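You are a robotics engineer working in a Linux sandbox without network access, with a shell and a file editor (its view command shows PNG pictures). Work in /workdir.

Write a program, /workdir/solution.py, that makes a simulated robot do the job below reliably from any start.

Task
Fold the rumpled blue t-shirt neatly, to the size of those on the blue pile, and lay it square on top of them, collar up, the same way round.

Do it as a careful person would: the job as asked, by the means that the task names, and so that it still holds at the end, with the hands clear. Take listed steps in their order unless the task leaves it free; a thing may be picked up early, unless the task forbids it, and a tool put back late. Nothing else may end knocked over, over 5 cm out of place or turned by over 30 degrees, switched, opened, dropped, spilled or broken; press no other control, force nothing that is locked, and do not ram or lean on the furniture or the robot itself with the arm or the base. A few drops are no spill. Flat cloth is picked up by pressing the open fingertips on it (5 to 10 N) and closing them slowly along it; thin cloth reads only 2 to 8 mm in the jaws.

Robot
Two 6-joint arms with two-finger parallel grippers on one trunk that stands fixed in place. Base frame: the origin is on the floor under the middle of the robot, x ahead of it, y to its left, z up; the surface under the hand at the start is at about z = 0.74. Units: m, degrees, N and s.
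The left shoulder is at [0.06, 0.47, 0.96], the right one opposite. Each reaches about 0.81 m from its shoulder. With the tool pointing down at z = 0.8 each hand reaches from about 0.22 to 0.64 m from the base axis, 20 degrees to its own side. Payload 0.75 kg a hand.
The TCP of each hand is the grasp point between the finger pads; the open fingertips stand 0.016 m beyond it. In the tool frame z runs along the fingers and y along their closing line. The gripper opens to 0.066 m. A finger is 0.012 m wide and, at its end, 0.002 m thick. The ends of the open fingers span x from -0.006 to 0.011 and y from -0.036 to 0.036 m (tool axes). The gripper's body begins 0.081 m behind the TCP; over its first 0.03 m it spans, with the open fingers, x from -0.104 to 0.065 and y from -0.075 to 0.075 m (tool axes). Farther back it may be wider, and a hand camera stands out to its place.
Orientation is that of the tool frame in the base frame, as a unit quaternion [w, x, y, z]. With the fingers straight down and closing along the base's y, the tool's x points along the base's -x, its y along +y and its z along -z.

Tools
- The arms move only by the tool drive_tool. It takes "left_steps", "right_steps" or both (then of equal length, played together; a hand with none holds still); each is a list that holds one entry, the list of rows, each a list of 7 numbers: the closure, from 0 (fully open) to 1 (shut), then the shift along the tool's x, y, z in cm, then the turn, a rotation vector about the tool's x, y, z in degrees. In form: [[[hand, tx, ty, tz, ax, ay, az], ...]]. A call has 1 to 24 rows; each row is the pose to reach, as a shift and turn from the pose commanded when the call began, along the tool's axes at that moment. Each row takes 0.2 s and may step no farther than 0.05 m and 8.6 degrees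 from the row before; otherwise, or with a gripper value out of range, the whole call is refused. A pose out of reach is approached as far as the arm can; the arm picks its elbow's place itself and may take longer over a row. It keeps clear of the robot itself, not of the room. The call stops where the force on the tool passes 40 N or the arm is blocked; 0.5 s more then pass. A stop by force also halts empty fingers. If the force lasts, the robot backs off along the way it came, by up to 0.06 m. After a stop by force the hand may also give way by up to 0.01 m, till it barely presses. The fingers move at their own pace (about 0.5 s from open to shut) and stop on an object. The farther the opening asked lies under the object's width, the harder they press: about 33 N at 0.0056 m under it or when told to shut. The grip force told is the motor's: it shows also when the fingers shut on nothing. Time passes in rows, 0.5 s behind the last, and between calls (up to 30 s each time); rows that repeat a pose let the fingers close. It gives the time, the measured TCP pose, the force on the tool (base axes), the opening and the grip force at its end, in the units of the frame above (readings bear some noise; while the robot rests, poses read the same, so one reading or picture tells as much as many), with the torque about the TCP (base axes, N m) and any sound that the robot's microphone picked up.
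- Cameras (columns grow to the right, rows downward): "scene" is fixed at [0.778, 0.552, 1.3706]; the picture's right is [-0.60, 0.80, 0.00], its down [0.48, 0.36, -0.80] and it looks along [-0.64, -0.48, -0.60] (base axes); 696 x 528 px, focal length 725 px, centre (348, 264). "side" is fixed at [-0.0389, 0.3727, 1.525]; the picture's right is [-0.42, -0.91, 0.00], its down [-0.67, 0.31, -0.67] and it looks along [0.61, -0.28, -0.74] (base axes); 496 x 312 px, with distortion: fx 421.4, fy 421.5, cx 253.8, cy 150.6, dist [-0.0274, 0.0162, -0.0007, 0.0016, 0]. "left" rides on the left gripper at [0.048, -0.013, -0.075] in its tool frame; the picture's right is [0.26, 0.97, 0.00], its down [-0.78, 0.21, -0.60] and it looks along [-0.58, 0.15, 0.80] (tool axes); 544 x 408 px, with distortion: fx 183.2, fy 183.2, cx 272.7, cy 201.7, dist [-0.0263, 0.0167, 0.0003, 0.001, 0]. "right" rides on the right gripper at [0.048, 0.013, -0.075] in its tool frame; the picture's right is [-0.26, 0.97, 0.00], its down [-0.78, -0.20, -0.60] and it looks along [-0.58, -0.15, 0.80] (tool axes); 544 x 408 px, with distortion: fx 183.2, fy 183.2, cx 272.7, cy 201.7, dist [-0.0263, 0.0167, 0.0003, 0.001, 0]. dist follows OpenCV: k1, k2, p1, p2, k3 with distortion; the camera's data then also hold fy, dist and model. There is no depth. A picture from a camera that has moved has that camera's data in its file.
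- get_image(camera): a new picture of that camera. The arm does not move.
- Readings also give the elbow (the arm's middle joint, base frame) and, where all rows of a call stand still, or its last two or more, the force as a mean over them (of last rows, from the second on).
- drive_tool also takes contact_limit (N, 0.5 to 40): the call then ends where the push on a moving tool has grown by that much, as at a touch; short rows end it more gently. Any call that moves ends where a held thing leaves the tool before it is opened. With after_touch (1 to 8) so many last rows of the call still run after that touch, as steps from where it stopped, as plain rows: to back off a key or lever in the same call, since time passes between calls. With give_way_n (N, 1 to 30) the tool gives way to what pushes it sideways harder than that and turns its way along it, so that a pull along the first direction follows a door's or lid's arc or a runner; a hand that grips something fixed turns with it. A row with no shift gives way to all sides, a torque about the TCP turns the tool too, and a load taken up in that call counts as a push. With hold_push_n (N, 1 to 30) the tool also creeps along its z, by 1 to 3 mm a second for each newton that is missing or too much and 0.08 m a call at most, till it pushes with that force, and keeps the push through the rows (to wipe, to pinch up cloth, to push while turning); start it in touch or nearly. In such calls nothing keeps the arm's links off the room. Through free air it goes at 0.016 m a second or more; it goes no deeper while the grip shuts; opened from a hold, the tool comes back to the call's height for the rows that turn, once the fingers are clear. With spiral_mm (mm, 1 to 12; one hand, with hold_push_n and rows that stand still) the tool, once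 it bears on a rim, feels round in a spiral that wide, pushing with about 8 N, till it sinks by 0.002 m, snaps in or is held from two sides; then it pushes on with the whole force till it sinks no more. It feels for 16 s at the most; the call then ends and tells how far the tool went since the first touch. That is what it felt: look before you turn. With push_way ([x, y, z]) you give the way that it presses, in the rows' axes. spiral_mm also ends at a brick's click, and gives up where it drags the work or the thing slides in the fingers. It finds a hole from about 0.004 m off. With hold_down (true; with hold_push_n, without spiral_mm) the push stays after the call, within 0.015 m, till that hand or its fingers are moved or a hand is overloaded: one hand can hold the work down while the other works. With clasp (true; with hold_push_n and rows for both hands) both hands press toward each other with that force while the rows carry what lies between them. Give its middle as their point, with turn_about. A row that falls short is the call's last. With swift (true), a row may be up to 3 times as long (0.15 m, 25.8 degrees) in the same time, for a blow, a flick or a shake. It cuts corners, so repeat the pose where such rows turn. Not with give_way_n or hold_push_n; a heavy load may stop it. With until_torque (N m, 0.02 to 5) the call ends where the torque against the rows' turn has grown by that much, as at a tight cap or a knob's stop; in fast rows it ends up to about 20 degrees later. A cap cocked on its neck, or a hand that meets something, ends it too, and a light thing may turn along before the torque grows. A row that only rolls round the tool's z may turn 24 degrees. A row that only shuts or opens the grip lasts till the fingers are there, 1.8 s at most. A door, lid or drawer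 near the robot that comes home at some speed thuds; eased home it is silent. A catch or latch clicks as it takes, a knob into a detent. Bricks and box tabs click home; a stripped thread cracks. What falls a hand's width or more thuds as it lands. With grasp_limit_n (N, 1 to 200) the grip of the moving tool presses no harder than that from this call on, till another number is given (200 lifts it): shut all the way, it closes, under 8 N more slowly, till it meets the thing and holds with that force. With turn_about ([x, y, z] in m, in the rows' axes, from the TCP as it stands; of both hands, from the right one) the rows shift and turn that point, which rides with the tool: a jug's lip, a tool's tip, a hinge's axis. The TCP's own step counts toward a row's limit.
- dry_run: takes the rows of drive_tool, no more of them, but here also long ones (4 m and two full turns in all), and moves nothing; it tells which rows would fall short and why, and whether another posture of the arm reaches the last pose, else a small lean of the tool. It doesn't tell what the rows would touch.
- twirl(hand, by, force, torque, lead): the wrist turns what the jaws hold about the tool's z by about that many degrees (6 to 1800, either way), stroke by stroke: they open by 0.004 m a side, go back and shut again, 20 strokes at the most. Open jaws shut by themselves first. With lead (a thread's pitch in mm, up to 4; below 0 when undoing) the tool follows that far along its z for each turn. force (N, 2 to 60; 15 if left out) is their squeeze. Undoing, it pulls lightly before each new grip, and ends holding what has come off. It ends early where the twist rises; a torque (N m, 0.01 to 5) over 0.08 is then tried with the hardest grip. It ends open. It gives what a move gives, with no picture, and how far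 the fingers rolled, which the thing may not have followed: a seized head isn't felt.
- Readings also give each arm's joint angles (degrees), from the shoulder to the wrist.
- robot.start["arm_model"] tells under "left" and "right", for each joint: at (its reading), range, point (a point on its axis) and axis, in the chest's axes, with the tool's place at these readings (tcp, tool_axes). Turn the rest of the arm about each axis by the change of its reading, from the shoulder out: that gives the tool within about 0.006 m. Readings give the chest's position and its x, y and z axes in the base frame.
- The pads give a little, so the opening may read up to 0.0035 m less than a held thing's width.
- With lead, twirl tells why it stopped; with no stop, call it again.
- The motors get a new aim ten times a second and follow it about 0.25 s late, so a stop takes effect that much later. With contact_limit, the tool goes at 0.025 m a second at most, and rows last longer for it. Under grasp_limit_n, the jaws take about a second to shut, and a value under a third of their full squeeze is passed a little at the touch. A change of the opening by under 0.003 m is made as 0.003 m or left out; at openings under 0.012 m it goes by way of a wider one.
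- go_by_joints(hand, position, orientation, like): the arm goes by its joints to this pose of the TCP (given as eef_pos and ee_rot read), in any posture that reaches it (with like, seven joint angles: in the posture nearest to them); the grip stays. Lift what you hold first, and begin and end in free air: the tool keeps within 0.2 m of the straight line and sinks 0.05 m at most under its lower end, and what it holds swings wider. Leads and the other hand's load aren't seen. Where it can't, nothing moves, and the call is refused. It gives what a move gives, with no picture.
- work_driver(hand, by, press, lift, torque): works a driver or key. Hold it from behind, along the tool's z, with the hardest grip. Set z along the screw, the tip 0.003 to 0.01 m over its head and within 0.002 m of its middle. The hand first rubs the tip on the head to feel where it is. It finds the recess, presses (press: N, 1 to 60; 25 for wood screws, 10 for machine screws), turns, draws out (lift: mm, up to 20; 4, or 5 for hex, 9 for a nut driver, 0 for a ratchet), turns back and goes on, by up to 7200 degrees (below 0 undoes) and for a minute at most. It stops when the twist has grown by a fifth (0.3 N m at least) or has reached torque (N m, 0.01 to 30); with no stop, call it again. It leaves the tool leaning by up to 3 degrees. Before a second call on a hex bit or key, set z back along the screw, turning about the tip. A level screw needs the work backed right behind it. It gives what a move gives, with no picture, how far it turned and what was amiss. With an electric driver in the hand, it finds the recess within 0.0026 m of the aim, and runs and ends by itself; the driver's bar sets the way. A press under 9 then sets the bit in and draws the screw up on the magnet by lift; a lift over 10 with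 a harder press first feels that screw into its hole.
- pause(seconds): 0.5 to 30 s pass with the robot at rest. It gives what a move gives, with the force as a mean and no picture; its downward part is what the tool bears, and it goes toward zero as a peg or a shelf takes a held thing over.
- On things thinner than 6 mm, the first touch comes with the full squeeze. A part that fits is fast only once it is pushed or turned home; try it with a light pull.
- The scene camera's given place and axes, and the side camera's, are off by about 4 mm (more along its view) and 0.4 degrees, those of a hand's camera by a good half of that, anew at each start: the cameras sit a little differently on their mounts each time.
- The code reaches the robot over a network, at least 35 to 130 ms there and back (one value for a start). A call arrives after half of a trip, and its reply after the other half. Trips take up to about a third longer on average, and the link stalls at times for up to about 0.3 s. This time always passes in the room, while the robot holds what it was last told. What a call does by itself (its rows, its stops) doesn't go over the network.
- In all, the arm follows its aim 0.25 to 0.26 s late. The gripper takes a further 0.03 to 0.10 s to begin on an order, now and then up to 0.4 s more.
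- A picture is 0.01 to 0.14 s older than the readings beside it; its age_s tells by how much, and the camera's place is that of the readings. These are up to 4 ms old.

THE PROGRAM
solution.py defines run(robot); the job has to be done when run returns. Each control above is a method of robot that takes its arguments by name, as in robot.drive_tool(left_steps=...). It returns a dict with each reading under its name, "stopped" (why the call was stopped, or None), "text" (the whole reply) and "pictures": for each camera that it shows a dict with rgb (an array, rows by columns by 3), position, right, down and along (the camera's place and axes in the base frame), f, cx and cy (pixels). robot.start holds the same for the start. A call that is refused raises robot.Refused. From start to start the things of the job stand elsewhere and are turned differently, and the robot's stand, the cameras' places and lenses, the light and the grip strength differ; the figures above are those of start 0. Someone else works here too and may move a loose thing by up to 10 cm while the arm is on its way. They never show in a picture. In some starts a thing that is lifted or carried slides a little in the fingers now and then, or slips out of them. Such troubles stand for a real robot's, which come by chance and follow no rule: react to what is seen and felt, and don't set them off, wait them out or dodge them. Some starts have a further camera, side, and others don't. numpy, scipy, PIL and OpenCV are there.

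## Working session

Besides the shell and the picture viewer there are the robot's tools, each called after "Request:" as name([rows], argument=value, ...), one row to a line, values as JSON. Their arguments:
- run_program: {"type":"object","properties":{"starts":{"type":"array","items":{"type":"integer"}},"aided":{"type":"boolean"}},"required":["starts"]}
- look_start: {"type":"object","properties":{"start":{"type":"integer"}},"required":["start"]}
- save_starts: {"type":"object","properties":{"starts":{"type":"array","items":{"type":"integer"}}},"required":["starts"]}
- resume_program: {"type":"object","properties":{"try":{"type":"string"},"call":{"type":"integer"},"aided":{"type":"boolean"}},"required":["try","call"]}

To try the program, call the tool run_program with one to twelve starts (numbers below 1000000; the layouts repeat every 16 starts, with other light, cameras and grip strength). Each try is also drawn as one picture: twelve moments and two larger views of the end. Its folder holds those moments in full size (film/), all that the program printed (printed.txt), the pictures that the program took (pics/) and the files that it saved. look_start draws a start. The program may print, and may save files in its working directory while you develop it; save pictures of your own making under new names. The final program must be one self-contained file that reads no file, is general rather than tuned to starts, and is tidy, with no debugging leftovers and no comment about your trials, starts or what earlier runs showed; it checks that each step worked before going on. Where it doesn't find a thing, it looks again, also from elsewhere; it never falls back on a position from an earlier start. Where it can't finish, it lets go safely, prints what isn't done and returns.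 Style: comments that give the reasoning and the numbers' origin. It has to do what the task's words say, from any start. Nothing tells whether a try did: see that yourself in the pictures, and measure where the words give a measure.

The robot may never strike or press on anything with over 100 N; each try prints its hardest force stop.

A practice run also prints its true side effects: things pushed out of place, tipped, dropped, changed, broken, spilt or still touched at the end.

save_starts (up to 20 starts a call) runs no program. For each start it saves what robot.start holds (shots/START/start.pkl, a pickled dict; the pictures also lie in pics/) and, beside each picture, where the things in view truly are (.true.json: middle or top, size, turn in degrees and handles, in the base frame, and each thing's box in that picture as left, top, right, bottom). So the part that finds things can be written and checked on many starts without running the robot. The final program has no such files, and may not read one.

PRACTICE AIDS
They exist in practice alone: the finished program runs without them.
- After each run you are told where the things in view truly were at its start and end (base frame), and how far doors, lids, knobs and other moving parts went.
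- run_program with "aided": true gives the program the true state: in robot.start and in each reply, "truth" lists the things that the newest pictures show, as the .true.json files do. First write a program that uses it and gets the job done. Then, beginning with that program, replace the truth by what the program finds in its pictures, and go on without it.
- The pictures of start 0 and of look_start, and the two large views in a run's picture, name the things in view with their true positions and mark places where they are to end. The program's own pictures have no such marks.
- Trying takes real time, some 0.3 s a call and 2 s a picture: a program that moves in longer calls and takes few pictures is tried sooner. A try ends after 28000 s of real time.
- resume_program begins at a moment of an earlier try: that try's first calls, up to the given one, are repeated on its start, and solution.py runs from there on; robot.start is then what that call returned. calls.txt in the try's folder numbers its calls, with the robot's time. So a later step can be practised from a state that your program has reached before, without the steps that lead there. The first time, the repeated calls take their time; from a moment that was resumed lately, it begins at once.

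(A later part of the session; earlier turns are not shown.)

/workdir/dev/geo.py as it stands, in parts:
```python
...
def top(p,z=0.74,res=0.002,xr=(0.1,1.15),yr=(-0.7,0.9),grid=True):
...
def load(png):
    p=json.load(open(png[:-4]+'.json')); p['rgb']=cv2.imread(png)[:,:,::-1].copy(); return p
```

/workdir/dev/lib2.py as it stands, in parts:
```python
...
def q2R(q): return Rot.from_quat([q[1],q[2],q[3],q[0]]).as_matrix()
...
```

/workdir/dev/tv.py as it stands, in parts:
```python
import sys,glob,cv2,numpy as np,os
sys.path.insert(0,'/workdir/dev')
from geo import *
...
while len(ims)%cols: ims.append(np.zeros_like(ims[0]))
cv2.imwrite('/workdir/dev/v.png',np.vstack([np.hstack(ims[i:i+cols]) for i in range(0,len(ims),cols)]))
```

Request:
run_program(starts=[0,2,3,4,5,6,7,8,9,11,14,15], aided=true)

```text
start 0: the program ran to its end; ended at 31 s after 28 calls; force stops 0; side effects: none; picture: runs/005_start0/film.png
truly, at the start (base frame, m): blue t-shirt middle [0.421, 0.17, 0.758], its own corners (two of the hem, then the upper outer ends) [[0.475, 0.498, 0.742], [0.5, 0.479, 0.742], [0.412, -0.069, 0.741], [0.47, -0.061, 0.761]], the middle of its top edge [0.34, 0.13, 0.741], 31% lying open; folded blue t-shirt middle [0.462, -0.291, 0.769], turned -89.0 degrees; folded blue t-shirt middle [0.48, -0.298, 0.749], turned -91.0 degrees
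truly, at the end (base frame, m): blue t-shirt middle [0.332, 0.509, 0.743], its own corners (two of the hem, then the upper outer ends) [[0.264, 0.488, 0.777], [0.586, 0.538, 0.78], [0.23, 0.483, 0.703], [0.355, 0.424, 0.749]], the middle of its top edge [0.202, 0.392, 0.6], 26% lying open

start 2: the program ran to its end; ended at 58 s after 44 calls; force stops 0; side effects: none; picture: runs/005_start2/film.png
truly, at the start (base frame, m): blue t-shirt middle [0.435, 0.129, 0.758], its own corners (two of the hem, then the upper outer ends) [[0.487, 0.457, 0.742], [0.513, 0.439, 0.742], [0.427, -0.11, 0.741], [0.485, -0.102, 0.761]], the middle of its top edge [0.354, 0.089, 0.741], 31% lying open; folded blue t-shirt middle [0.462, -0.291, 0.769], turned -89.0 degrees; folded blue t-shirt middle [0.48, -0.298, 0.749], turned -91.0 degrees
truly, at the end (base frame, m): blue t-shirt middle [0.548, 0.186, 0.751], its own corners (two of the hem, then the upper outer ends) [[0.457, 0.522, 0.765], [0.589, 0.543, 0.752], [0.626, -0.014, 0.759], [0.471, -0.031, 0.779]], the middle of its top edge [0.572, -0.108, 0.742], 39% lying open

start 3: the program ran to its end; ended at 57 s after 44 calls; force stops 0; side effects: none; picture: runs/005_start3/film.png
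truly, at the start (base frame, m): blue t-shirt middle [0.518, 0.148, 0.758], its own corners (two of the hem, then the upper outer ends) [[0.508, 0.48, 0.742], [0.536, 0.467, 0.742], [0.555, -0.088, 0.741], [0.61, -0.07, 0.761]], the middle of its top edge [0.446, 0.094, 0.741], 31% lying open; folded blue t-shirt middle [0.462, -0.291, 0.769], turned -89.0 degrees
truly, at the end (base frame, m): blue t-shirt middle [0.539, 0.176, 0.75], its own corners (two of the hem, then the upper outer ends) [[0.431, 0.51, 0.754], [0.555, 0.532, 0.762], [0.614, -0.023, 0.757], [0.451, -0.036, 0.774]], the middle of its top edge [0.555, -0.119, 0.742], 42% lying open

start 4: the program ran to its end; ended at 51 s after 44 calls; force stops 0; side effects: none; picture: runs/005_start4/film.png
truly, at the start (base frame, m): blue t-shirt middle [0.484, 0.123, 0.758], its own corners (two of the hem, then the upper outer ends) [[0.448, 0.454, 0.742], [0.477, 0.442, 0.742], [0.54, -0.109, 0.741], [0.593, -0.087, 0.761]], the middle of its top edge [0.417, 0.063, 0.741], 31% lying open; folded blue t-shirt middle [0.462, -0.341, 0.769], turned -89.0 degrees; folded blue t-shirt middle [0.48, -0.348, 0.749], turned -91.0 degrees
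truly, at the end (base frame, m): blue t-shirt middle [0.572, 0.134, 0.751], its own corners (two of the hem, then the upper outer ends) [[0.463, 0.474, 0.766], [0.617, 0.491, 0.752], [0.63, -0.07, 0.76], [0.527, -0.089, 0.752]], the middle of its top edge [0.595, -0.153, 0.742], 41% lying open

start 5: the program ran to its end; ended at 63 s after 43 calls; force stops 0; side effects: none; picture: runs/005_start5/film.png
truly, at the start (base frame, m): blue t-shirt middle [0.469, 0.175, 0.758], its own corners (two of the hem, then the upper outer ends) [[0.458, 0.507, 0.742], [0.487, 0.494, 0.742], [0.507, -0.061, 0.741], [0.562, -0.042, 0.761]], the middle of its top edge [0.397, 0.121, 0.741], 31% lying open; folded blue t-shirt middle [0.462, -0.341, 0.769], turned -89.0 degrees; folded blue t-shirt middle [0.48, -0.348, 0.749], turned -91.0 degrees
truly, at the end (base frame, m): blue t-shirt middle [0.522, 0.146, 0.748], its own corners (two of the hem, then the upper outer ends) [[0.485, 0.505, 0.773], [0.591, 0.479, 0.761], [0.596, -0.089, 0.756], [0.31, -0.014, 0.743]], the middle of its top edge [0.485, -0.139, 0.742], 51% lying open

start 6: the program ran to its end; ended at 66 s after 43 calls; force stops 0; side effects: none; picture: runs/005_start6/film.png
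truly, at the start (base frame, m): blue t-shirt middle [0.425, 0.115, 0.758], its own corners (two of the hem, then the upper outer ends) [[0.472, 0.444, 0.742], [0.498, 0.426, 0.742], [0.421, -0.124, 0.741], [0.478, -0.115, 0.761]], the middle of its top edge [0.345, 0.074, 0.741], 31% lying open; folded blue t-shirt middle [0.462, -0.341, 0.769], turned -89.0 degrees; folded blue t-shirt middle [0.48, -0.348, 0.749], turned -91.0 degrees
truly, at the end (base frame, m): blue t-shirt middle [0.573, 0.131, 0.751], its own corners (two of the hem, then the upper outer ends) [[0.477, 0.448, 0.763], [0.622, 0.493, 0.754], [0.655, -0.064, 0.762], [0.497, -0.083, 0.755]], the middle of its top edge [0.603, -0.166, 0.742], 39% lying open

start 7: the program ran to its end; ended at 53 s after 44 calls; force stops 0; side effects: none; picture: runs/005_start7/film.png
truly, at the start (base frame, m): blue t-shirt middle [0.508, 0.148, 0.758], its own corners (two of the hem, then the upper outer ends) [[0.533, 0.48, 0.742], [0.559, 0.463, 0.742], [0.52, -0.09, 0.741], [0.577, -0.078, 0.761]], the middle of its top edge [0.431, 0.101, 0.741], 31% lying open; folded blue t-shirt middle [0.462, -0.291, 0.769], turned -89.0 degrees; folded blue t-shirt middle [0.48, -0.298, 0.749], turned -91.0 degrees
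truly, at the end (base frame, m): blue t-shirt middle [0.548, 0.186, 0.75], its own corners (two of the hem, then the upper outer ends) [[0.447, 0.516, 0.757], [0.573, 0.542, 0.772], [0.655, 0.0, 0.76], [0.475, -0.031, 0.772]], the middle of its top edge [0.566, -0.114, 0.742], 43% lying open

start 8: the program ran to its end; ended at 64 s after 43 calls; force stops 0; side effects: none; picture: runs/005_start8/film.png
truly, at the start (base frame, m): blue t-shirt middle [0.431, 0.142, 0.758], its own corners (two of the hem, then the upper outer ends) [[0.456, 0.474, 0.742], [0.483, 0.457, 0.742], [0.443, -0.096, 0.741], [0.5, -0.084, 0.761]], the middle of its top edge [0.354, 0.096, 0.741], 31% lying open; folded blue t-shirt middle [0.462, -0.341, 0.769], turned -89.0 degrees; folded blue t-shirt middle [0.48, -0.348, 0.749], turned -91.0 degrees
truly, at the end (base frame, m): blue t-shirt middle [0.554, 0.144, 0.75], its own corners (two of the hem, then the upper outer ends) [[0.444, 0.485, 0.748], [0.624, 0.483, 0.751], [0.668, -0.07, 0.757], [0.463, -0.059, 0.761]], the middle of its top edge [0.559, -0.146, 0.742], 44% lying open

start 9: the program ran to its end; ended at 58 s after 44 calls; force stops 0; side effects: none; picture: runs/005_start9/film.png
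truly, at the start (base frame, m): blue t-shirt middle [0.49, 0.09, 0.758], its own corners (two of the hem, then the upper outer ends) [[0.564, 0.414, 0.742], [0.588, 0.394, 0.742], [0.467, -0.148, 0.741], [0.524, -0.144, 0.761]], the middle of its top edge [0.407, 0.055, 0.741], 31% lying open; folded blue t-shirt middle [0.462, -0.341, 0.769], turned -89.0 degrees
truly, at the end (base frame, m): blue t-shirt middle [0.575, 0.135, 0.753], its own corners (two of the hem, then the upper outer ends) [[0.486, 0.479, 0.761], [0.603, 0.504, 0.762], [0.662, -0.055, 0.767], [0.495, -0.082, 0.764]], the middle of its top edge [0.604, -0.14, 0.742], 40% lying open

start 11: the program ran to its end; ended at 59 s after 43 calls; force stops 0; side effects: none; picture: runs/005_start11/film.png
truly, at the start (base frame, m): blue t-shirt middle [0.498, 0.093, 0.758], its own corners (two of the hem, then the upper outer ends) [[0.537, 0.423, 0.742], [0.563, 0.406, 0.742], [0.5, -0.146, 0.741], [0.557, -0.136, 0.761]], the middle of its top edge [0.419, 0.05, 0.741], 31% lying open; folded blue t-shirt middle [0.462, -0.341, 0.769], turned -89.0 degrees
truly, at the end (base frame, m): blue t-shirt middle [0.558, 0.127, 0.749], its own corners (two of the hem, then the upper outer ends) [[0.47, 0.456, 0.752], [0.608, 0.476, 0.771], [0.631, -0.082, 0.756], [0.451, -0.059, 0.76]], the middle of its top edge [0.542, -0.17, 0.742], 45% lying open

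start 14: the program ran to its end; ended at 61 s after 43 calls; force stops 0; side effects: none; picture: runs/005_start14/film.png
truly, at the start (base frame, m): blue t-shirt middle [0.515, 0.119, 0.758], its own corners (two of the hem, then the upper outer ends) [[0.574, 0.446, 0.742], [0.599, 0.427, 0.742], [0.502, -0.119, 0.741], [0.56, -0.113, 0.761]], the middle of its top edge [0.434, 0.081, 0.741], 31% lying open; folded blue t-shirt middle [0.512, -0.341, 0.769], turned -89.0 degrees; folded blue t-shirt middle [0.53, -0.348, 0.749], turned -91.0 degrees
truly, at the end (base frame, m): blue t-shirt middle [0.516, 0.16, 0.747], its own corners (two of the hem, then the upper outer ends) [[0.494, 0.523, 0.773], [0.612, 0.492, 0.761], [0.616, -0.067, 0.759], [0.27, 0.019, 0.706]], the middle of its top edge [0.494, -0.135, 0.742], 57% lying open

start 15: the program ran to its end; ended at 59 s after 43 calls; force stops 0; side effects: none; picture: runs/005_start15/film.png
truly, at the start (base frame, m): blue t-shirt middle [0.491, 0.186, 0.758], its own corners (two of the hem, then the upper outer ends) [[0.477, 0.518, 0.742], [0.505, 0.505, 0.742], [0.531, -0.049, 0.741], [0.586, -0.031, 0.761]], the middle of its top edge [0.42, 0.131, 0.741], 31% lying open; folded blue t-shirt middle [0.462, -0.291, 0.769], turned -89.0 degrees; folded blue t-shirt middle [0.48, -0.298, 0.749], turned -91.0 degrees
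truly, at the end (base frame, m): blue t-shirt middle [0.528, 0.187, 0.749], its own corners (two of the hem, then the upper outer ends) [[0.431, 0.533, 0.763], [0.578, 0.532, 0.779], [0.635, -0.018, 0.757], [0.411, -0.022, 0.76]], the middle of its top edge [0.53, -0.105, 0.742], 47% lying open
```

```bash
cd /workdir; ls runs/005_start2/pics | grep png | tr '\n' ' '; cat > dev/fin.py <<'E'
import sys,glob,cv2,numpy as np,os
sys.path.insert(0,'/workdir/dev')
from geo import *
# fin.py run cols res z cam index [cam index ...]: top-down of the index-th picture (python index) of that camera for each start
run=sys.argv[1]; cols=int(sys.argv[2]); res=float(sys.argv[3]); z=float(sys.argv[4]); ims=[]
xr=tuple(map(float,os.environ.get('XR','0.2,0.82').split(','))); yr=tuple(map(float,os.environ.get('YR','-0.25,0.62').split(',')))
ds=sorted([d for r in run.split(',') for d in glob.glob(f'/workdir/runs/{r}*')],key=lambda d:(d.split('/')[-1][:3],int(''.join(c for c in d.split('start')[-1].split('_')[0] if c.isdigit()))))
if os.environ.get('S'): ds=[d for d in ds if d.split('start')[-1] in os.environ['S'].split(',')]
for d in ds:
  for cam,i in zip(sys.argv[5::2],sys.argv[6::2]):
    fs=sorted(glob.glob(f'{d}/pics/*_{cam}.png'))
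    try: f=fs[int(i)]
    except IndexError: continue
    if res>0: im=top(load(f),z,res,xr,yr)[:,:,::-1].copy()
    else:
        w=int(-res); h=w*3//4; a=cv2.imread(f); s=min(w/a.shape[1],h/a.shape[0]); a=cv2.resize(a,None,fx=s,fy=s,interpolation=cv2.INTER_AREA if s<1 else cv2.INTER_CUBIC); im=np.zeros((h,w,3),np.uint8); im[:a.shape[0],:a.shape[1]]=a[:h,:w]
    cv2.putText(im,d.split('/')[-1].replace('_start',' s')+' '+os.path.basename(f)[:-4],(3,30),0,0.5,(0,0,255),1); ims.append(im)
while len(ims)%cols: ims.append(np.zeros_like(ims[0]))
cv2.imwrite(os.environ.get('O','/workdir/dev/v.png'),np.vstack([np.hstack(ims[i:i+cols]) for i in range(0,len(ims),cols)]))
E
python dev/fin.py 005 4 0.0018 0.748 left -1; O=dev/v2.png python dev/fin.py 005 4 0.0018 0.748 left 5
```

```text
000_left.png 000_right.png 000_scene.png 000_side.png 002_left.png 003_right.png 005_left.png 006_right.png 010_left.png 011_right.png 017_side.png 018_scene.png 021_side.png 022_scene.png 027_left.png 028_right.png 030_left.png 031_right.png 032_side.png 033_scene.png 036_left.png 037_right.png 046_left.png 047_right.png 049_left.png 050_right.png 051_side.png 053_scene.png 
```

View /workdir/dev/v.png

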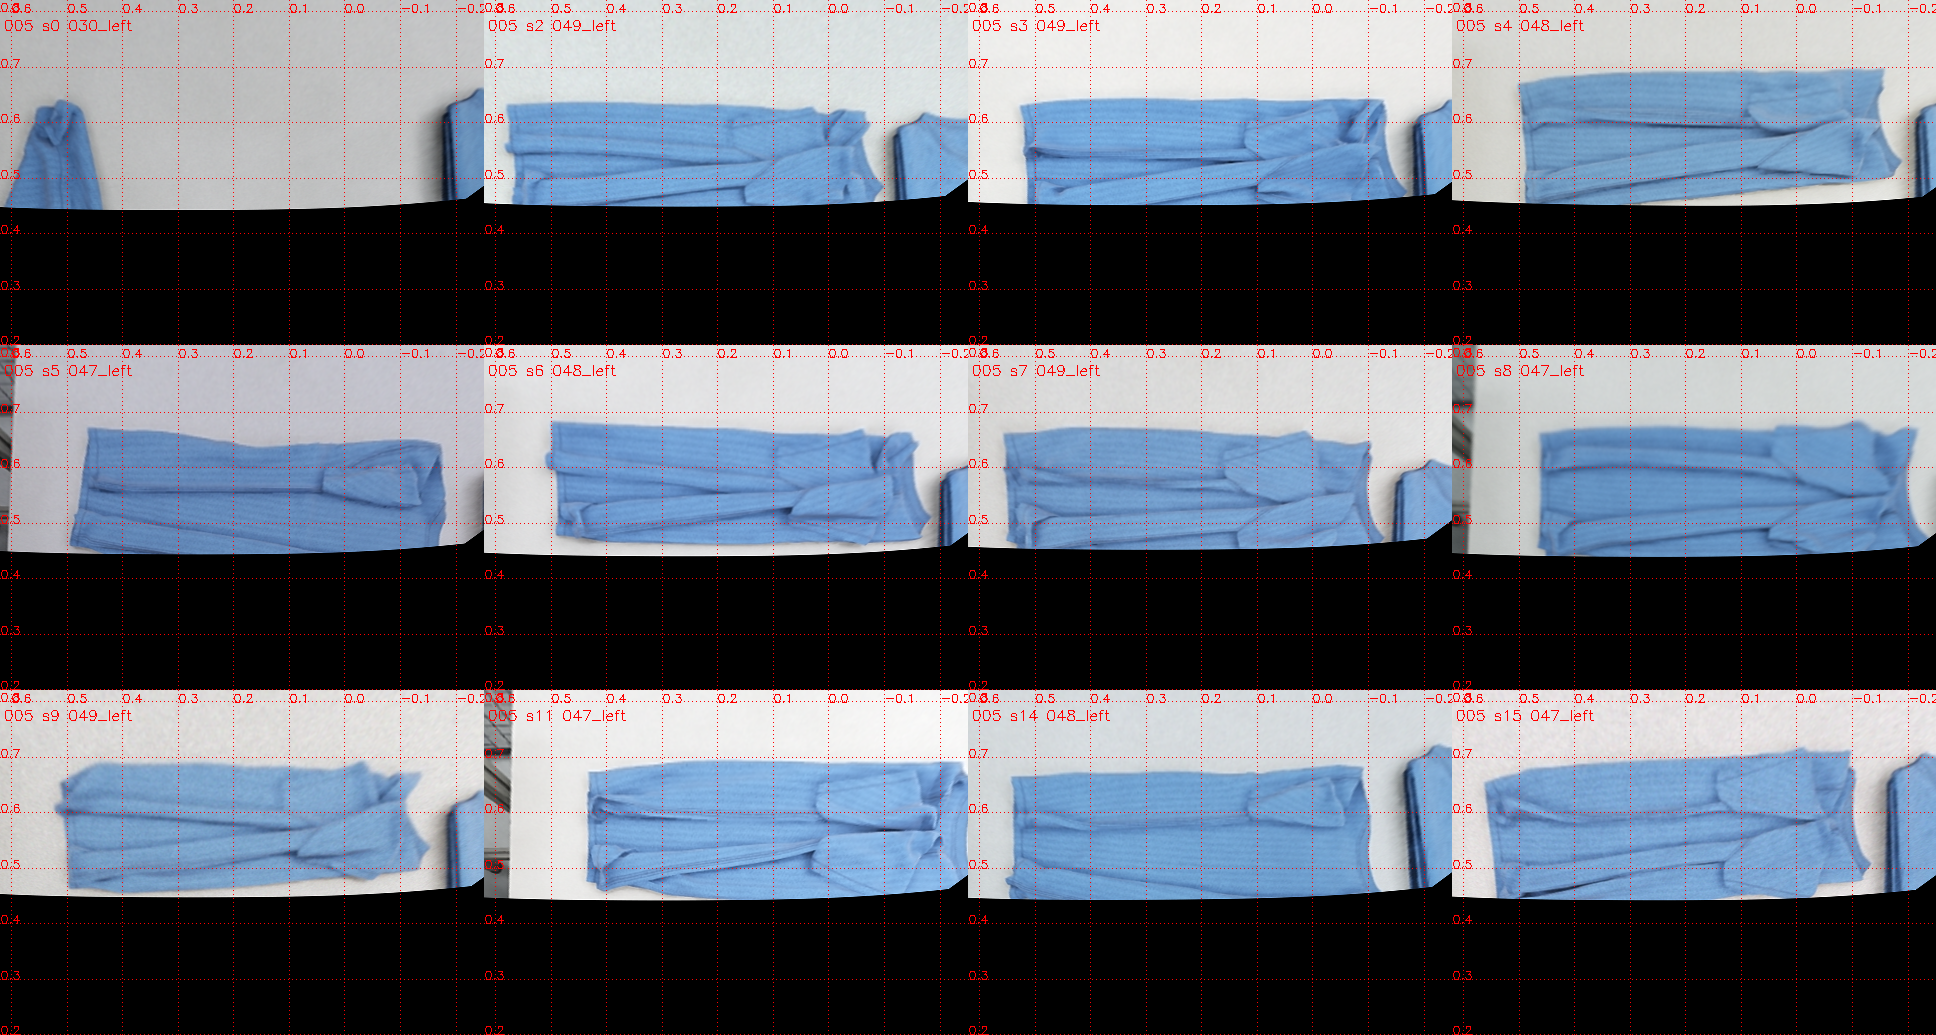

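View /workdir/dev/v2.png

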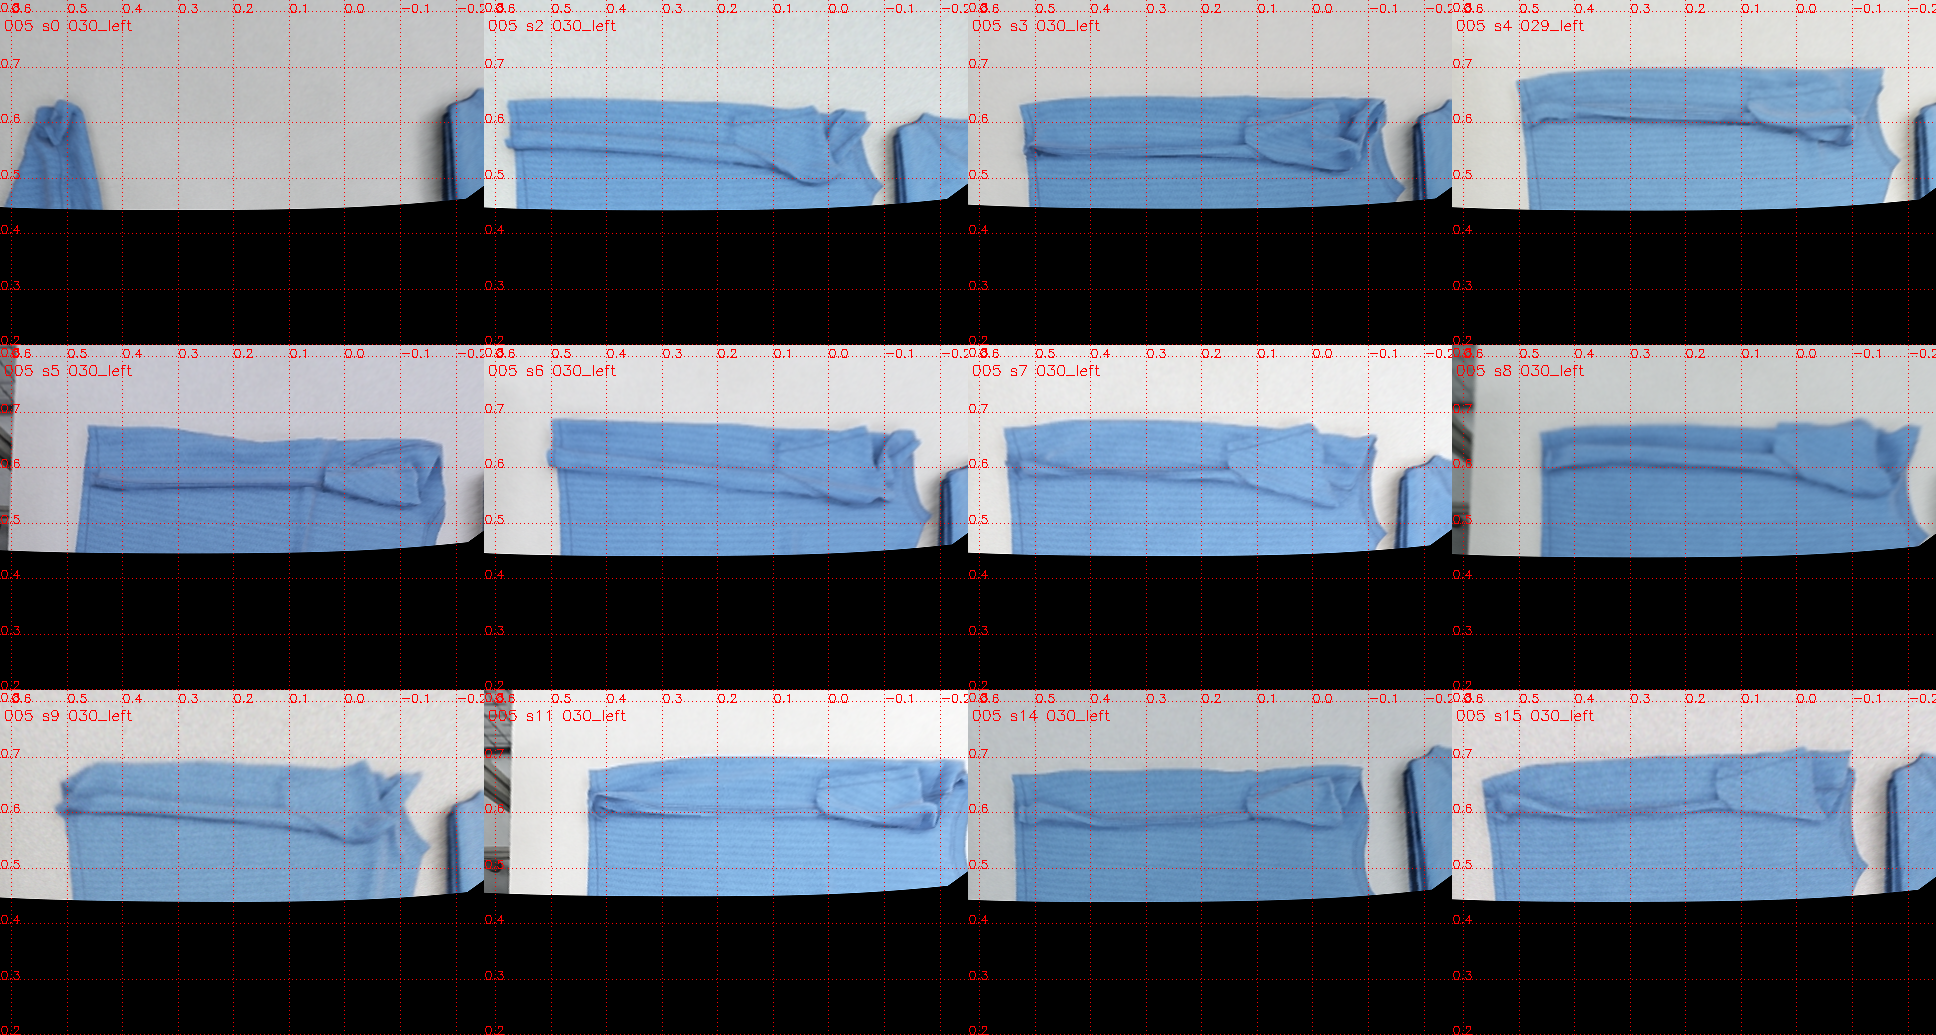

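```bash
cd /workdir; python dev/fin.py 005 4 -480 0 left 4; O=dev/v2.png python dev/fin.py 005 4 -480 0 side -1; cat runs/005_start4/dbg.txt | cut -c1-170; grep -A3 "shut" runs/005_start0/dbg.txt | cut -c1-170
```

```text
layout 4 15.645630637562824
[1 look t=1.6 real=2] 
    l [0.361 0.329 1.119] off [  1.  -1. -11.] F[-0.  0. -7.] w0.0 
    r [ 0.36  -0.139  1.087] off [  0.   1. -13.] F[-0.  0. -5.] w0.0 
   pic 3 ('left', 'right') [[0.448, 0.454, 0.742], [0.477, 0.442, 0.742], [0.54, -0.109, 0.741], [0.593, -0.087, 0.761]] [0.417, 0.063, 0.741] 0.31 0.802 {}
[4 look t=2.9 real=7] 
    l [0.445 0.304 1.202] off [-5.  4.  2.] F[-11.   6. -11.] w0.0 
    r [ 0.445 -0.145  1.189] off [-5. -5.  9.] F[-11. -10. -12.] w0.0 
   pic 6 ('left', 'right') [[0.448, 0.454, 0.742], [0.477, 0.442, 0.742], [0.54, -0.109, 0.741], [0.593, -0.087, 0.761]] [0.417, 0.063, 0.741] 0.31 0.802 {}
[7 over t=5.7 real=13] 
    l [0.473 0.428 0.789] off [ 3. -1.  9.] F[ 2. -1.  3.] w0.0504 
    r [ 0.461 -0.104  0.795] off [ 1.  3. 15.] F[2. 2. 3.] w0.0499 
[8 down t=6.9 real=29] 
    l [0.471 0.428 0.746] off [ 4. -2.  9.] F[ 2. -1.  5.] w0.0504 
    r [ 0.46  -0.105  0.745] off [ 2.  5. 14.] F[-1.  1.  4.] w0.0499 
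   pic 10 ('left', 'right') [[0.448, 0.454, 0.742], [0.477, 0.442, 0.742], [0.541, -0.109, 0.741], [0.593, -0.087, 0.761]] [0.417, 0.063, 0.741] 0.31 0.802 {}
[11 shut t=10.6 real=136] 
    l [0.472 0.423 0.742] off [ 5. -7.  5.] F[ 0. -3. 10.] w0.004 
    r [ 0.46  -0.101  0.742] off [ 2.  8. 11.] F[-10.  -6.   6.] w0.0031 
[12 move t=14.5 real=213] 
    l [0.325 0.449 1.348] off [-5.  7.  8.] F[ -6.  -1. -17.] w0.0033 
    r [ 0.334 -0.083  1.354] off [  4.   5. -16.] F[ 1.  1. -6.] w0.0029 
[13 move t=15.8 real=231] 
    l [0.208 0.503 1.348] off [-2.  6.  8.] F[ 2.  0. 13.] w0.0033 
    r [ 0.21  -0.08   1.362] off [-0.  8. -8.] F[4. 8. 6.] w0.0029 
span 0.5825932293520354
   pic 15 ('side', 'scene') [[0.161, 0.494, 0.891], [0.216, 0.505, 1.352], [0.232, -0.058, 1.312], [0.191, -0.026, 0.783]] [0.17, -0.122, 1.138] 0.16 1.379 {}
xm 0.7457849517159152
[16 move t=21.3 real=316] 
    l [0.724 0.482 0.898] off [-2. -1.  8.] F[-24.  -1.  -3.] w0.0033 
    r [ 0.742 -0.085  0.919] off [-4.  3. -1.] F[-19.  -9.   1.] w0.0029 
   pic 18 ('side', 'scene') [[0.333, 0.48, 0.753], [0.732, 0.483, 0.902], [0.769, -0.075, 0.884], [0.228, -0.064, 0.737]] [0.595, -0.148, 0.759] 0.8 0.944 {}
[19 move t=23.7 real=364] 
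    l [0.619 0.48  0.751] off [ -7.  -3. -14.] F[22.  0. -5.] w0.0033 
    r [ 0.582 -0.086  0.778] off [1. 2. 8.] F[-10.  -7.   2.] w0.0026 
[20 move t=25.3 real=389] 
    l [0.605 0.481 0.841] off [ -1.  -1. -14.] F[20. -0. -2.] w0.0264 
    r [ 0.56  -0.089  0.841] off [ -1.  -1. -19.] F[17. 13. -2.] w0.0266 
[21 look t=27.9 real=395] 
    l [0.361 0.333 1.128] off [ 1.  3. -2.] F[ 0.  1. -7.] w0.0 
    r [ 0.362 -0.14   1.089] off [  2.   0. -11.] F[-0. -1. -6.] w0.0 
   pic 23 ('left', 'right') [[0.333, 0.48, 0.753], [0.621, 0.491, 0.752], [0.632, -0.072, 0.762], [0.228, -0.064, 0.737]] [0.594, -0.152, 0.742] 0.71 0.791 {}
[24 look t=29.1 real=400] 
    l [0.444 0.303 1.201] off [-6.  3.  1.] F[-11.   6. -12.] w0.0 
    r [ 0.443 -0.142  1.188] off [-7. -2.  8.] F[-12. -10. -13.] w0.0 
   pic 26 ('left', 'right') [[0.333, 0.48, 0.753], [0.621, 0.491, 0.752], [0.632, -0.072, 0.762], [0.228, -0.064, 0.737]] [0.594, -0.152, 0.742] 0.71 0.791 {}
   pic 28 ('side', 'scene') [[0.333, 0.48, 0.753], [0.621, 0.491, 0.752], [0.632, -0.072, 0.762], [0.228, -0.064, 0.737]] [0.594, -0.152, 0.742] 0.71 0.791 {}
frame [0.57400711 0.47268015] [0.99948823 0.03198862] [ 0.03198862 -0.99948823]
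ur 0.27
[29 over t=32.3 real=408] 
    l [0.355 0.45  0.787] off [ 3. -5.  7.] F[ 4. -1.  4.] w0.0499 
    r [ 0.325 -0.095  0.793] off [ 3.  3. 13.] F[2. 2. 3.] w0.0504 
[30 down t=33.5 real=415] 
    l [0.354 0.454 0.744] off [ 4. -6.  5.] F[ 3. -2.  5.] w0.0499 
    r [ 0.322 -0.097  0.746] off [ 3.  3. 12.] F[2. 2. 4.] w0.0504 
   pic 32 ('left', 'right') [[0.334, 0.481, 0.746], [0.621, 0.491, 0.752], [0.632, -0.072, 0.762], [0.228, -0.064, 0.737]] [0.594, -0.152, 0.742] 0.71 0.791 {}
[33 shut t=35.7 real=448] stopped in row 6 (right hand): the held thing left the tool; the comma
    l [0.353 0.455 0.742] off [ 3. -5.  3.] F[ 1. -2.  5.] w0.0376 
    r [ 0.322 -0.099  0.74 ] off [3. 1. 7.] F[-2. -2.  2.] w0.0376 
[34 shut2 t=41.3 real=530] 
    l [0.353 0.455 0.743] off [ 0. -0. 14.] F[-2. -2.  1.] w0.004 
    r [ 0.322 -0.098  0.741] off [-0.  2. 15.] F[1. 1. 0.] w0.004 
[35 move t=45.0 real=598] 
    l [0.488 0.458 0.783] off [-4. -2. 18.] F[-11.  -0.   2.] w0.0037 
    r [ 0.556 -0.087  0.789] off [-2.  3. 24.] F[4. 3. 4.] w0.0037 
[36 move t=47.0 real=629] 
    l [0.504 0.459 0.853] off [-8. -1. -2.] F[-1. -1. -7.] w0.0268 
    r [ 0.57  -0.094  0.844] off [ -8.  -4. -11.] F[-1. -1. -5.] w0.0266 
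[37 look t=49.4 real=641] 
    l [0.355 0.336 1.135] off [-5.  6.  5.] F[ 1.  0. -6.] w0.0 
    r [ 0.359 -0.143  1.101] off [-1. -3.  1.] F[ 0. -1. -5.] w0.0 
   pic 39 ('left', 'right') [[0.463, 0.474, 0.766], [0.617, 0.491, 0.752], [0.63, -0.07, 0.76], [0.527, -0.089, 0.752]] [0.595, -0.153, 0.742] 0.41 0.797 {}
[40 look t=50.9 real=645] 
    l [0.444 0.3   1.204] off [-6. -0.  4.] F[-4.  3. -5.] w0.0 
    r [ 0.441 -0.145  1.19 ] off [-9. -5. 10.] F[-10.  -8.  -9.] w0.0 
   pic 42 ('left', 'right') [[0.463, 0.474, 0.766], [0.617, 0.491, 0.752], [0.63, -0.07, 0.76], [0.527, -0.089, 0.752]] [0.595, -0.153, 0.742] 0.41 0.797 {}
   pic 44 ('side', 'scene') [[0.463, 0.474, 0.766], [0.617, 0.491, 0.752], [0.63, -0.07, 0.76], [0.527, -0.089, 0.752]] [0.595, -0.153, 0.742] 0.41 0.797 {}
[11 shut t=11.4 real=134] 
    l [0.492 0.465 0.743] off [ 7. -6. -6.] F[-2. -3. 11.] w0.0032 
    r [ 0.313 -0.038  0.742] off [1. 2. 7.] F[-2. -3.  8.] w0.0 
[12 move t=15.2 real=210] 
```

View /workdir/dev/v.png

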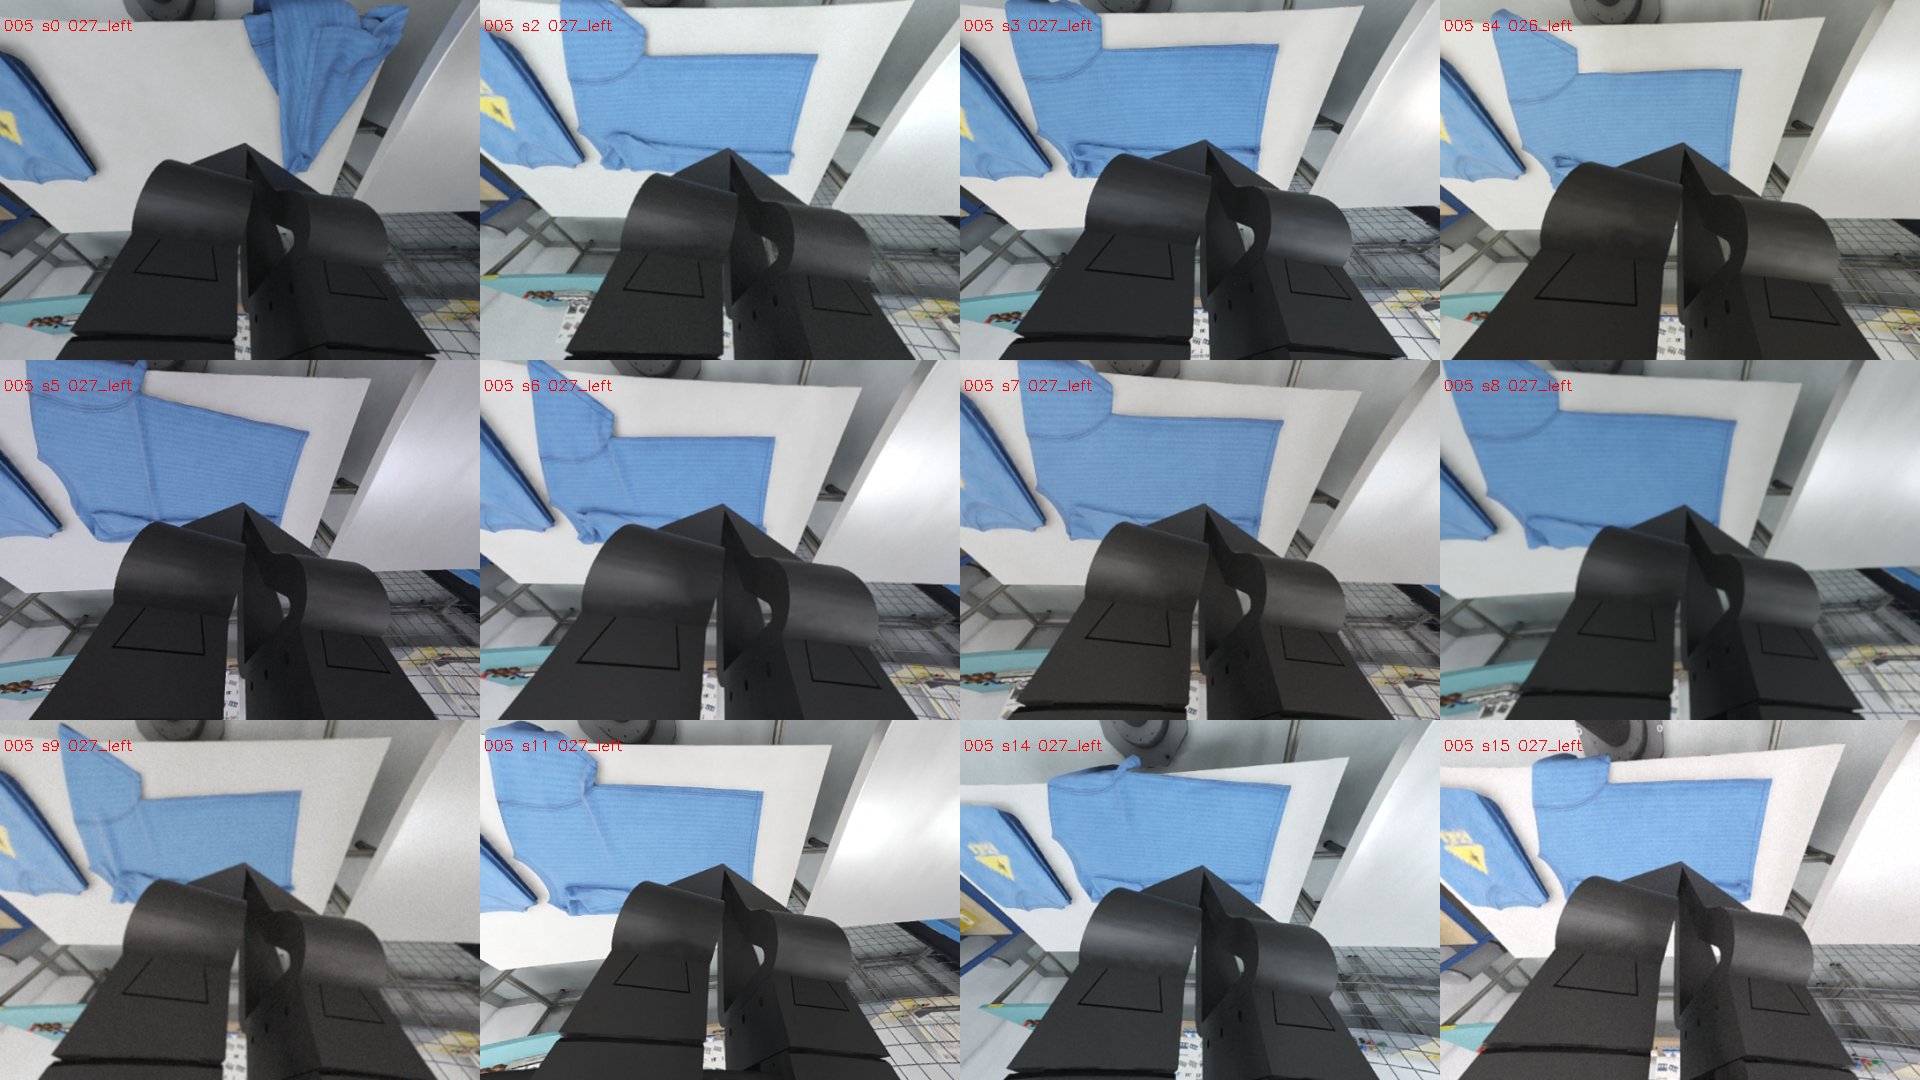

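View /workdir/dev/v2.png

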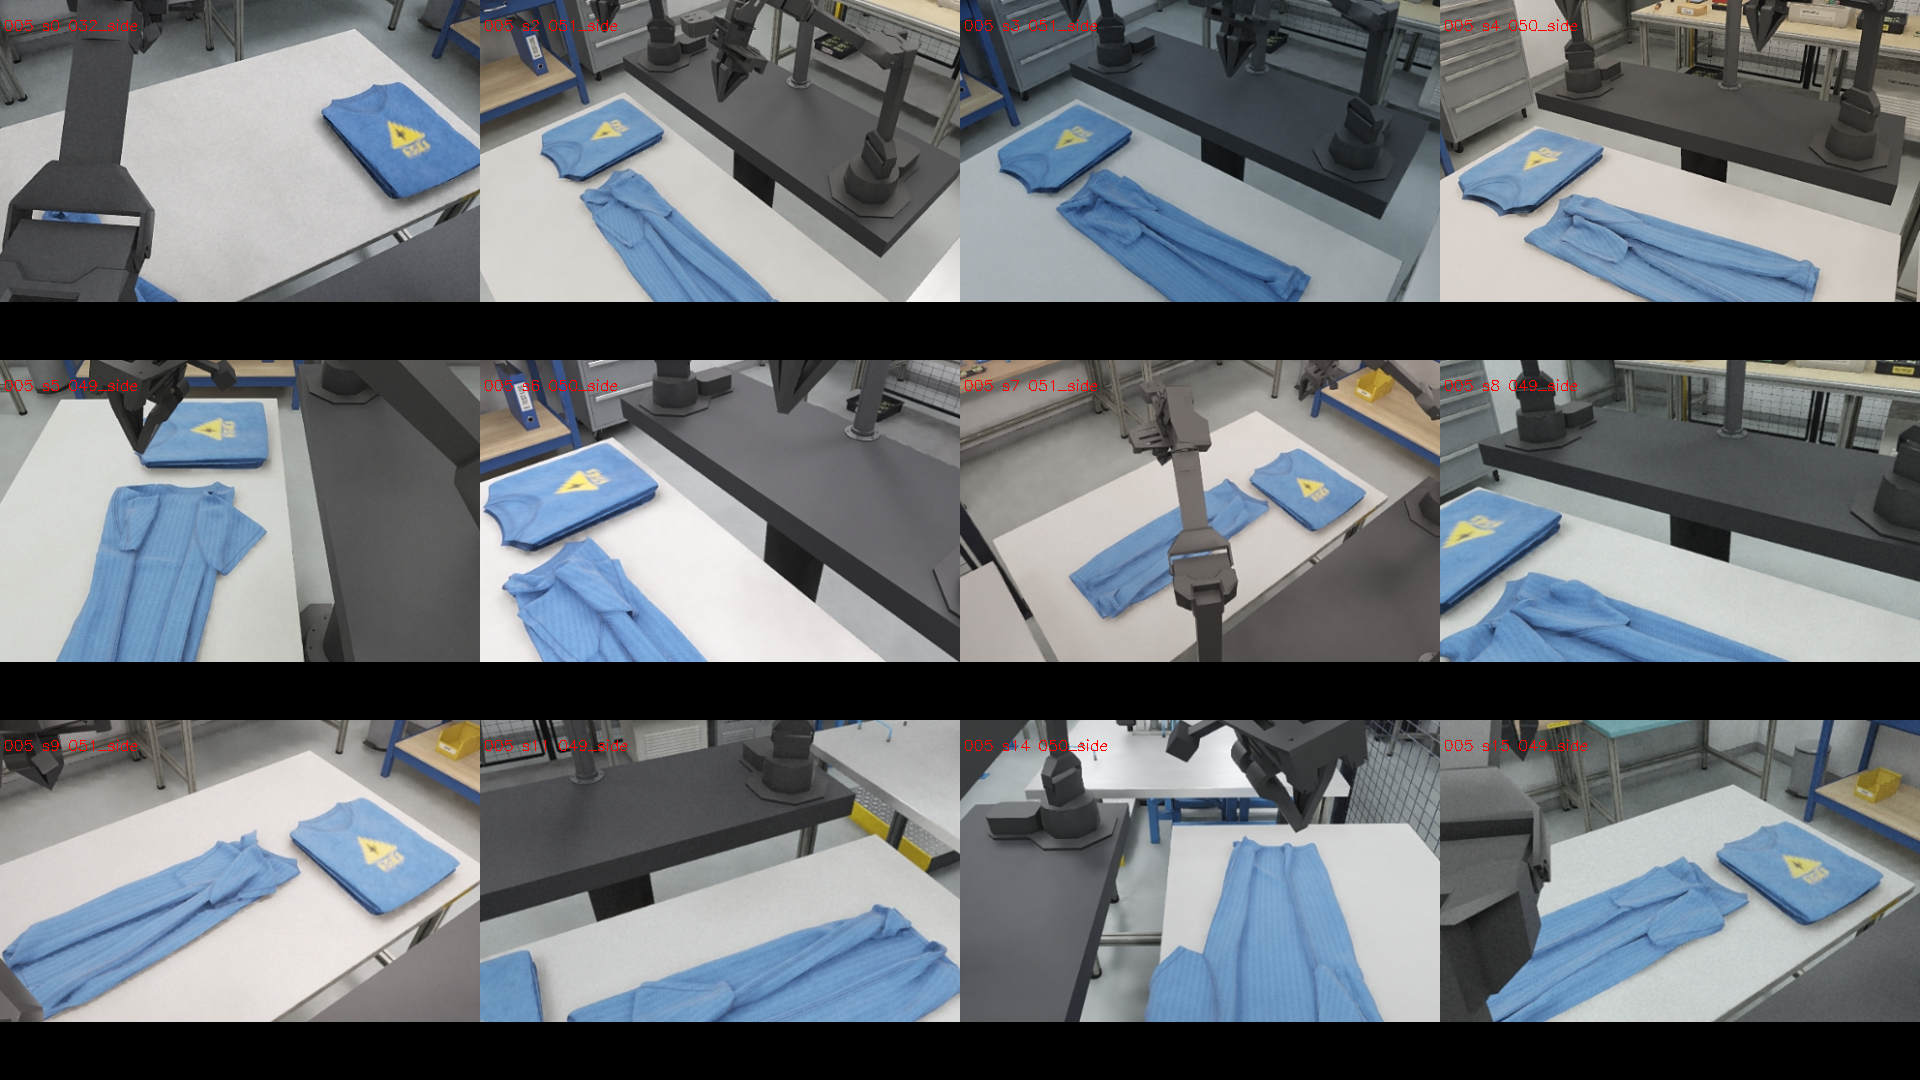

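```bash
cd /workdir; cat > dev/tab.py <<'E'
import pickle,glob,numpy as np,sys
exec(open('/workdir/dev/lib2.py').read())
np.set_printoptions(precision=3,suppress=True,linewidth=200)
for s in (2,9,6,7,3,8,15,4,11,14,5):
    lg=pickle.load(open(f'/workdir/runs/005_start{s}/log.pkl','rb'))
    def tip(rep,h): return np.array(rep[h+'_eef_pos'])+0.016*q2R(rep[h+'_ee_rot'])[:,2]
    def tr(i):
        for e in lg[i:]:
            if e[1].startswith('pic'):
                for t in e[2].get('truth',[]):
                    if t['name']=='blue t-shirt': return t
    mv=[i for i,e in enumerate(lg) if e[1]=='move']
    o=f'{s:2d} '
    r=lg[mv[1]][2]; o+=f"span {tip(r,'left')[1]-tip(r,'right')[1]:.3f} Fy {r['left_contact_force'][1]:.0f} {r['right_contact_force'][1]:.0f} w {r['left_gripper_width']} {r['right_gripper_width']}"
    r=lg[mv[2]][2]; t=tr(mv[2]); o+=f" | L {tip(r,'left')} R {tip(r,'right')}"
    t=tr(mv[4]); r=lg[mv[3]][2]; o+=f" rel {tip(r,'left')[0]:.3f} {tip(r,'right')[0]:.3f} hemB {t['own_corners'][0][:2]} hemA {t['own_corners'][1][:2]} neck {t['neck'][:2]} slB {t['own_corners'][3]}"
    print(o)
    print('      ',[(e[1],e[2]['t'],(e[2]['stopped'] or '')[:50]) for e in lg if e[1] in('down','shut','shut2')])
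E
python dev/tab.py; grep -h "stopped" runs/005_start*/calls.txt | head -5; cat runs/005_start4/calls.txt | cut -c1-200 | sed -n 9,14p
```

```text
 2 span 0.593 Fy -4 8 w 0.0032 0.0032 | L [0.699 0.539 0.899] R [ 0.707 -0.036  0.92 ] rel 0.594 0.548 hemB [0.325, 0.536] hemA [0.597, 0.542] neck [0.573, -0.108] slB [0.22, 0.002, 0.725]
       [('down', 8.2, ''), ('shut', 12.2, ''), ('down', 37.7, ''), ('shut', 41.0, 'stopped in row 8 (left hand): the held thing left '), ('shut2', 46.6, '')]
 9 span 0.597 Fy -2 8 w 0.0049 0.0034 | L [0.721 0.495 0.893] R [ 0.738 -0.082  0.917] rel 0.619 0.579 hemB [0.34, 0.471] hemA [0.602, 0.503] neck [0.604, -0.14] slB [0.24, -0.056, 0.75]
       [('down', 7.1, ''), ('shut', 15.8, ''), ('down', 39.7, ''), ('shut', 42.7, 'stopped in row 8 (left hand): the held thing left '), ('shut2', 48.3, '')]
 6 span 0.601 Fy -3 8 w 0.0045 0.0037 | L [0.716 0.493 0.895] R [ 0.733 -0.076  0.918] rel 0.616 0.577 hemB [0.345, 0.47] hemA [0.627, 0.493] neck [0.606, -0.166] slB [0.248, -0.05, 0.751]
       [('down', 7.6, ''), ('shut', 15.7, ''), ('down', 42.0, ''), ('shut', 50.4, '')]
 7 span 0.592 Fy 0 14 w 0.003 0.0001 | L [0.694 0.537 0.893] R [ 0.709 -0.038  0.92 ] rel 0.592 0.551 hemB [0.304, 0.528] hemA [0.577, 0.542] neck [0.569, -0.115] slB [0.212, -0.008, 0.723]
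       [('down', 7.5, ''), ('shut', 11.2, ''), ('down', 34.5, ''), ('shut', 38.1, 'stopped in row 8 (right hand): the held thing left'), ('shut2', 43.6, '')]
 3 span 0.584 Fy -1 12 w 0.0033 0.003 | L [0.695 0.529 0.893] R [ 0.707 -0.039  0.918] rel 0.593 0.548 hemB [0.306, 0.525] hemA [0.556, 0.532] neck [0.558, -0.114] slB [0.216, -0.013, 0.705]
       [('down', 7.7, ''), ('shut', 12.0, ''), ('down', 36.8, ''), ('shut', 40.1, 'stopped in row 8 (left hand): the held thing left '), ('shut2', 45.8, '')]
 8 span 0.583 Fy 0 9 w 0.004 0.0036 | L [0.725 0.481 0.894] R [ 0.741 -0.087  0.916] rel 0.623 0.583 hemB [0.317, 0.498] hemA [0.628, 0.482] neck [0.563, -0.146] slB [0.219, -0.044, 0.71]
       [('down', 7.4, ''), ('shut', 15.9, ''), ('down', 41.0, ''), ('shut', 53.7, '')]
15 span 0.589 Fy 3 1 w 0.0024 0.0018 | L [0.692 0.539 0.897] R [ 0.708 -0.036  0.919] rel 0.592 0.546 hemB [0.3, 0.545] hemA [0.587, 0.535] neck [0.526, -0.102] slB [0.209, 0.026, 0.683]
       [('down', 7.5, ''), ('shut', 15.8, ''), ('down', 40.0, ''), ('shut', 48.7, '')]
 4 span 0.583 Fy 0 8 w 0.0033 0.0029 | L [0.724 0.482 0.898] R [ 0.742 -0.085  0.919] rel 0.619 0.582 hemB [0.333, 0.48] hemA [0.621, 0.491] neck [0.594, -0.152] slB [0.228, -0.064, 0.737]
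       [('down', 6.9, ''), ('shut', 10.6, ''), ('down', 33.5, ''), ('shut', 35.7, 'stopped in row 6 (right hand): the held thing left'), ('shut2', 41.3, '')]
11 span 0.579 Fy -1 3 w 0.0025 0.0022 | L [0.718 0.476 0.897] R [ 0.738 -0.089  0.917] rel 0.614 0.583 hemB [0.341, 0.486] hemA [0.612, 0.477] neck [0.542, -0.167] slB [0.213, -0.016, 0.709]
       [('down', 7.4, ''), ('shut', 15.3, ''), ('down', 40.6, ''), ('shut', 48.7, '')]
14 span 0.588 Fy -3 3 w 0.003 0.0024 | L [0.722 0.486 0.892] R [ 0.74  -0.092  0.917] rel 0.618 0.581 hemB [0.341, 0.525] hemA [0.623, 0.488] neck [0.493, -0.128] slB [0.254, 0.046, 0.621]
       [('down', 7.7, ''), ('shut', 16.0, ''), ('down', 41.9, ''), ('shut', 50.5, '')]
 5 span 0.578 Fy -2 4 w 0.004 0.0032 | L [0.722 0.473 0.895] R [ 0.74  -0.083  0.916] rel 0.617 0.581 hemB [0.345, 0.524] hemA [0.594, 0.477] neck [0.481, -0.133] slB [0.208, 0.044, 0.662]
       [('down', 7.9, ''), ('shut', 16.3, ''), ('down', 44.8, ''), ('shut', 53.0, '')]
9 6.9 s get_image
10 7.0 s get_image
11 10.6 s drive_tool
12 14.5 s drive_tool
13 15.8 s drive_tool
14 15.9 s get_image
```

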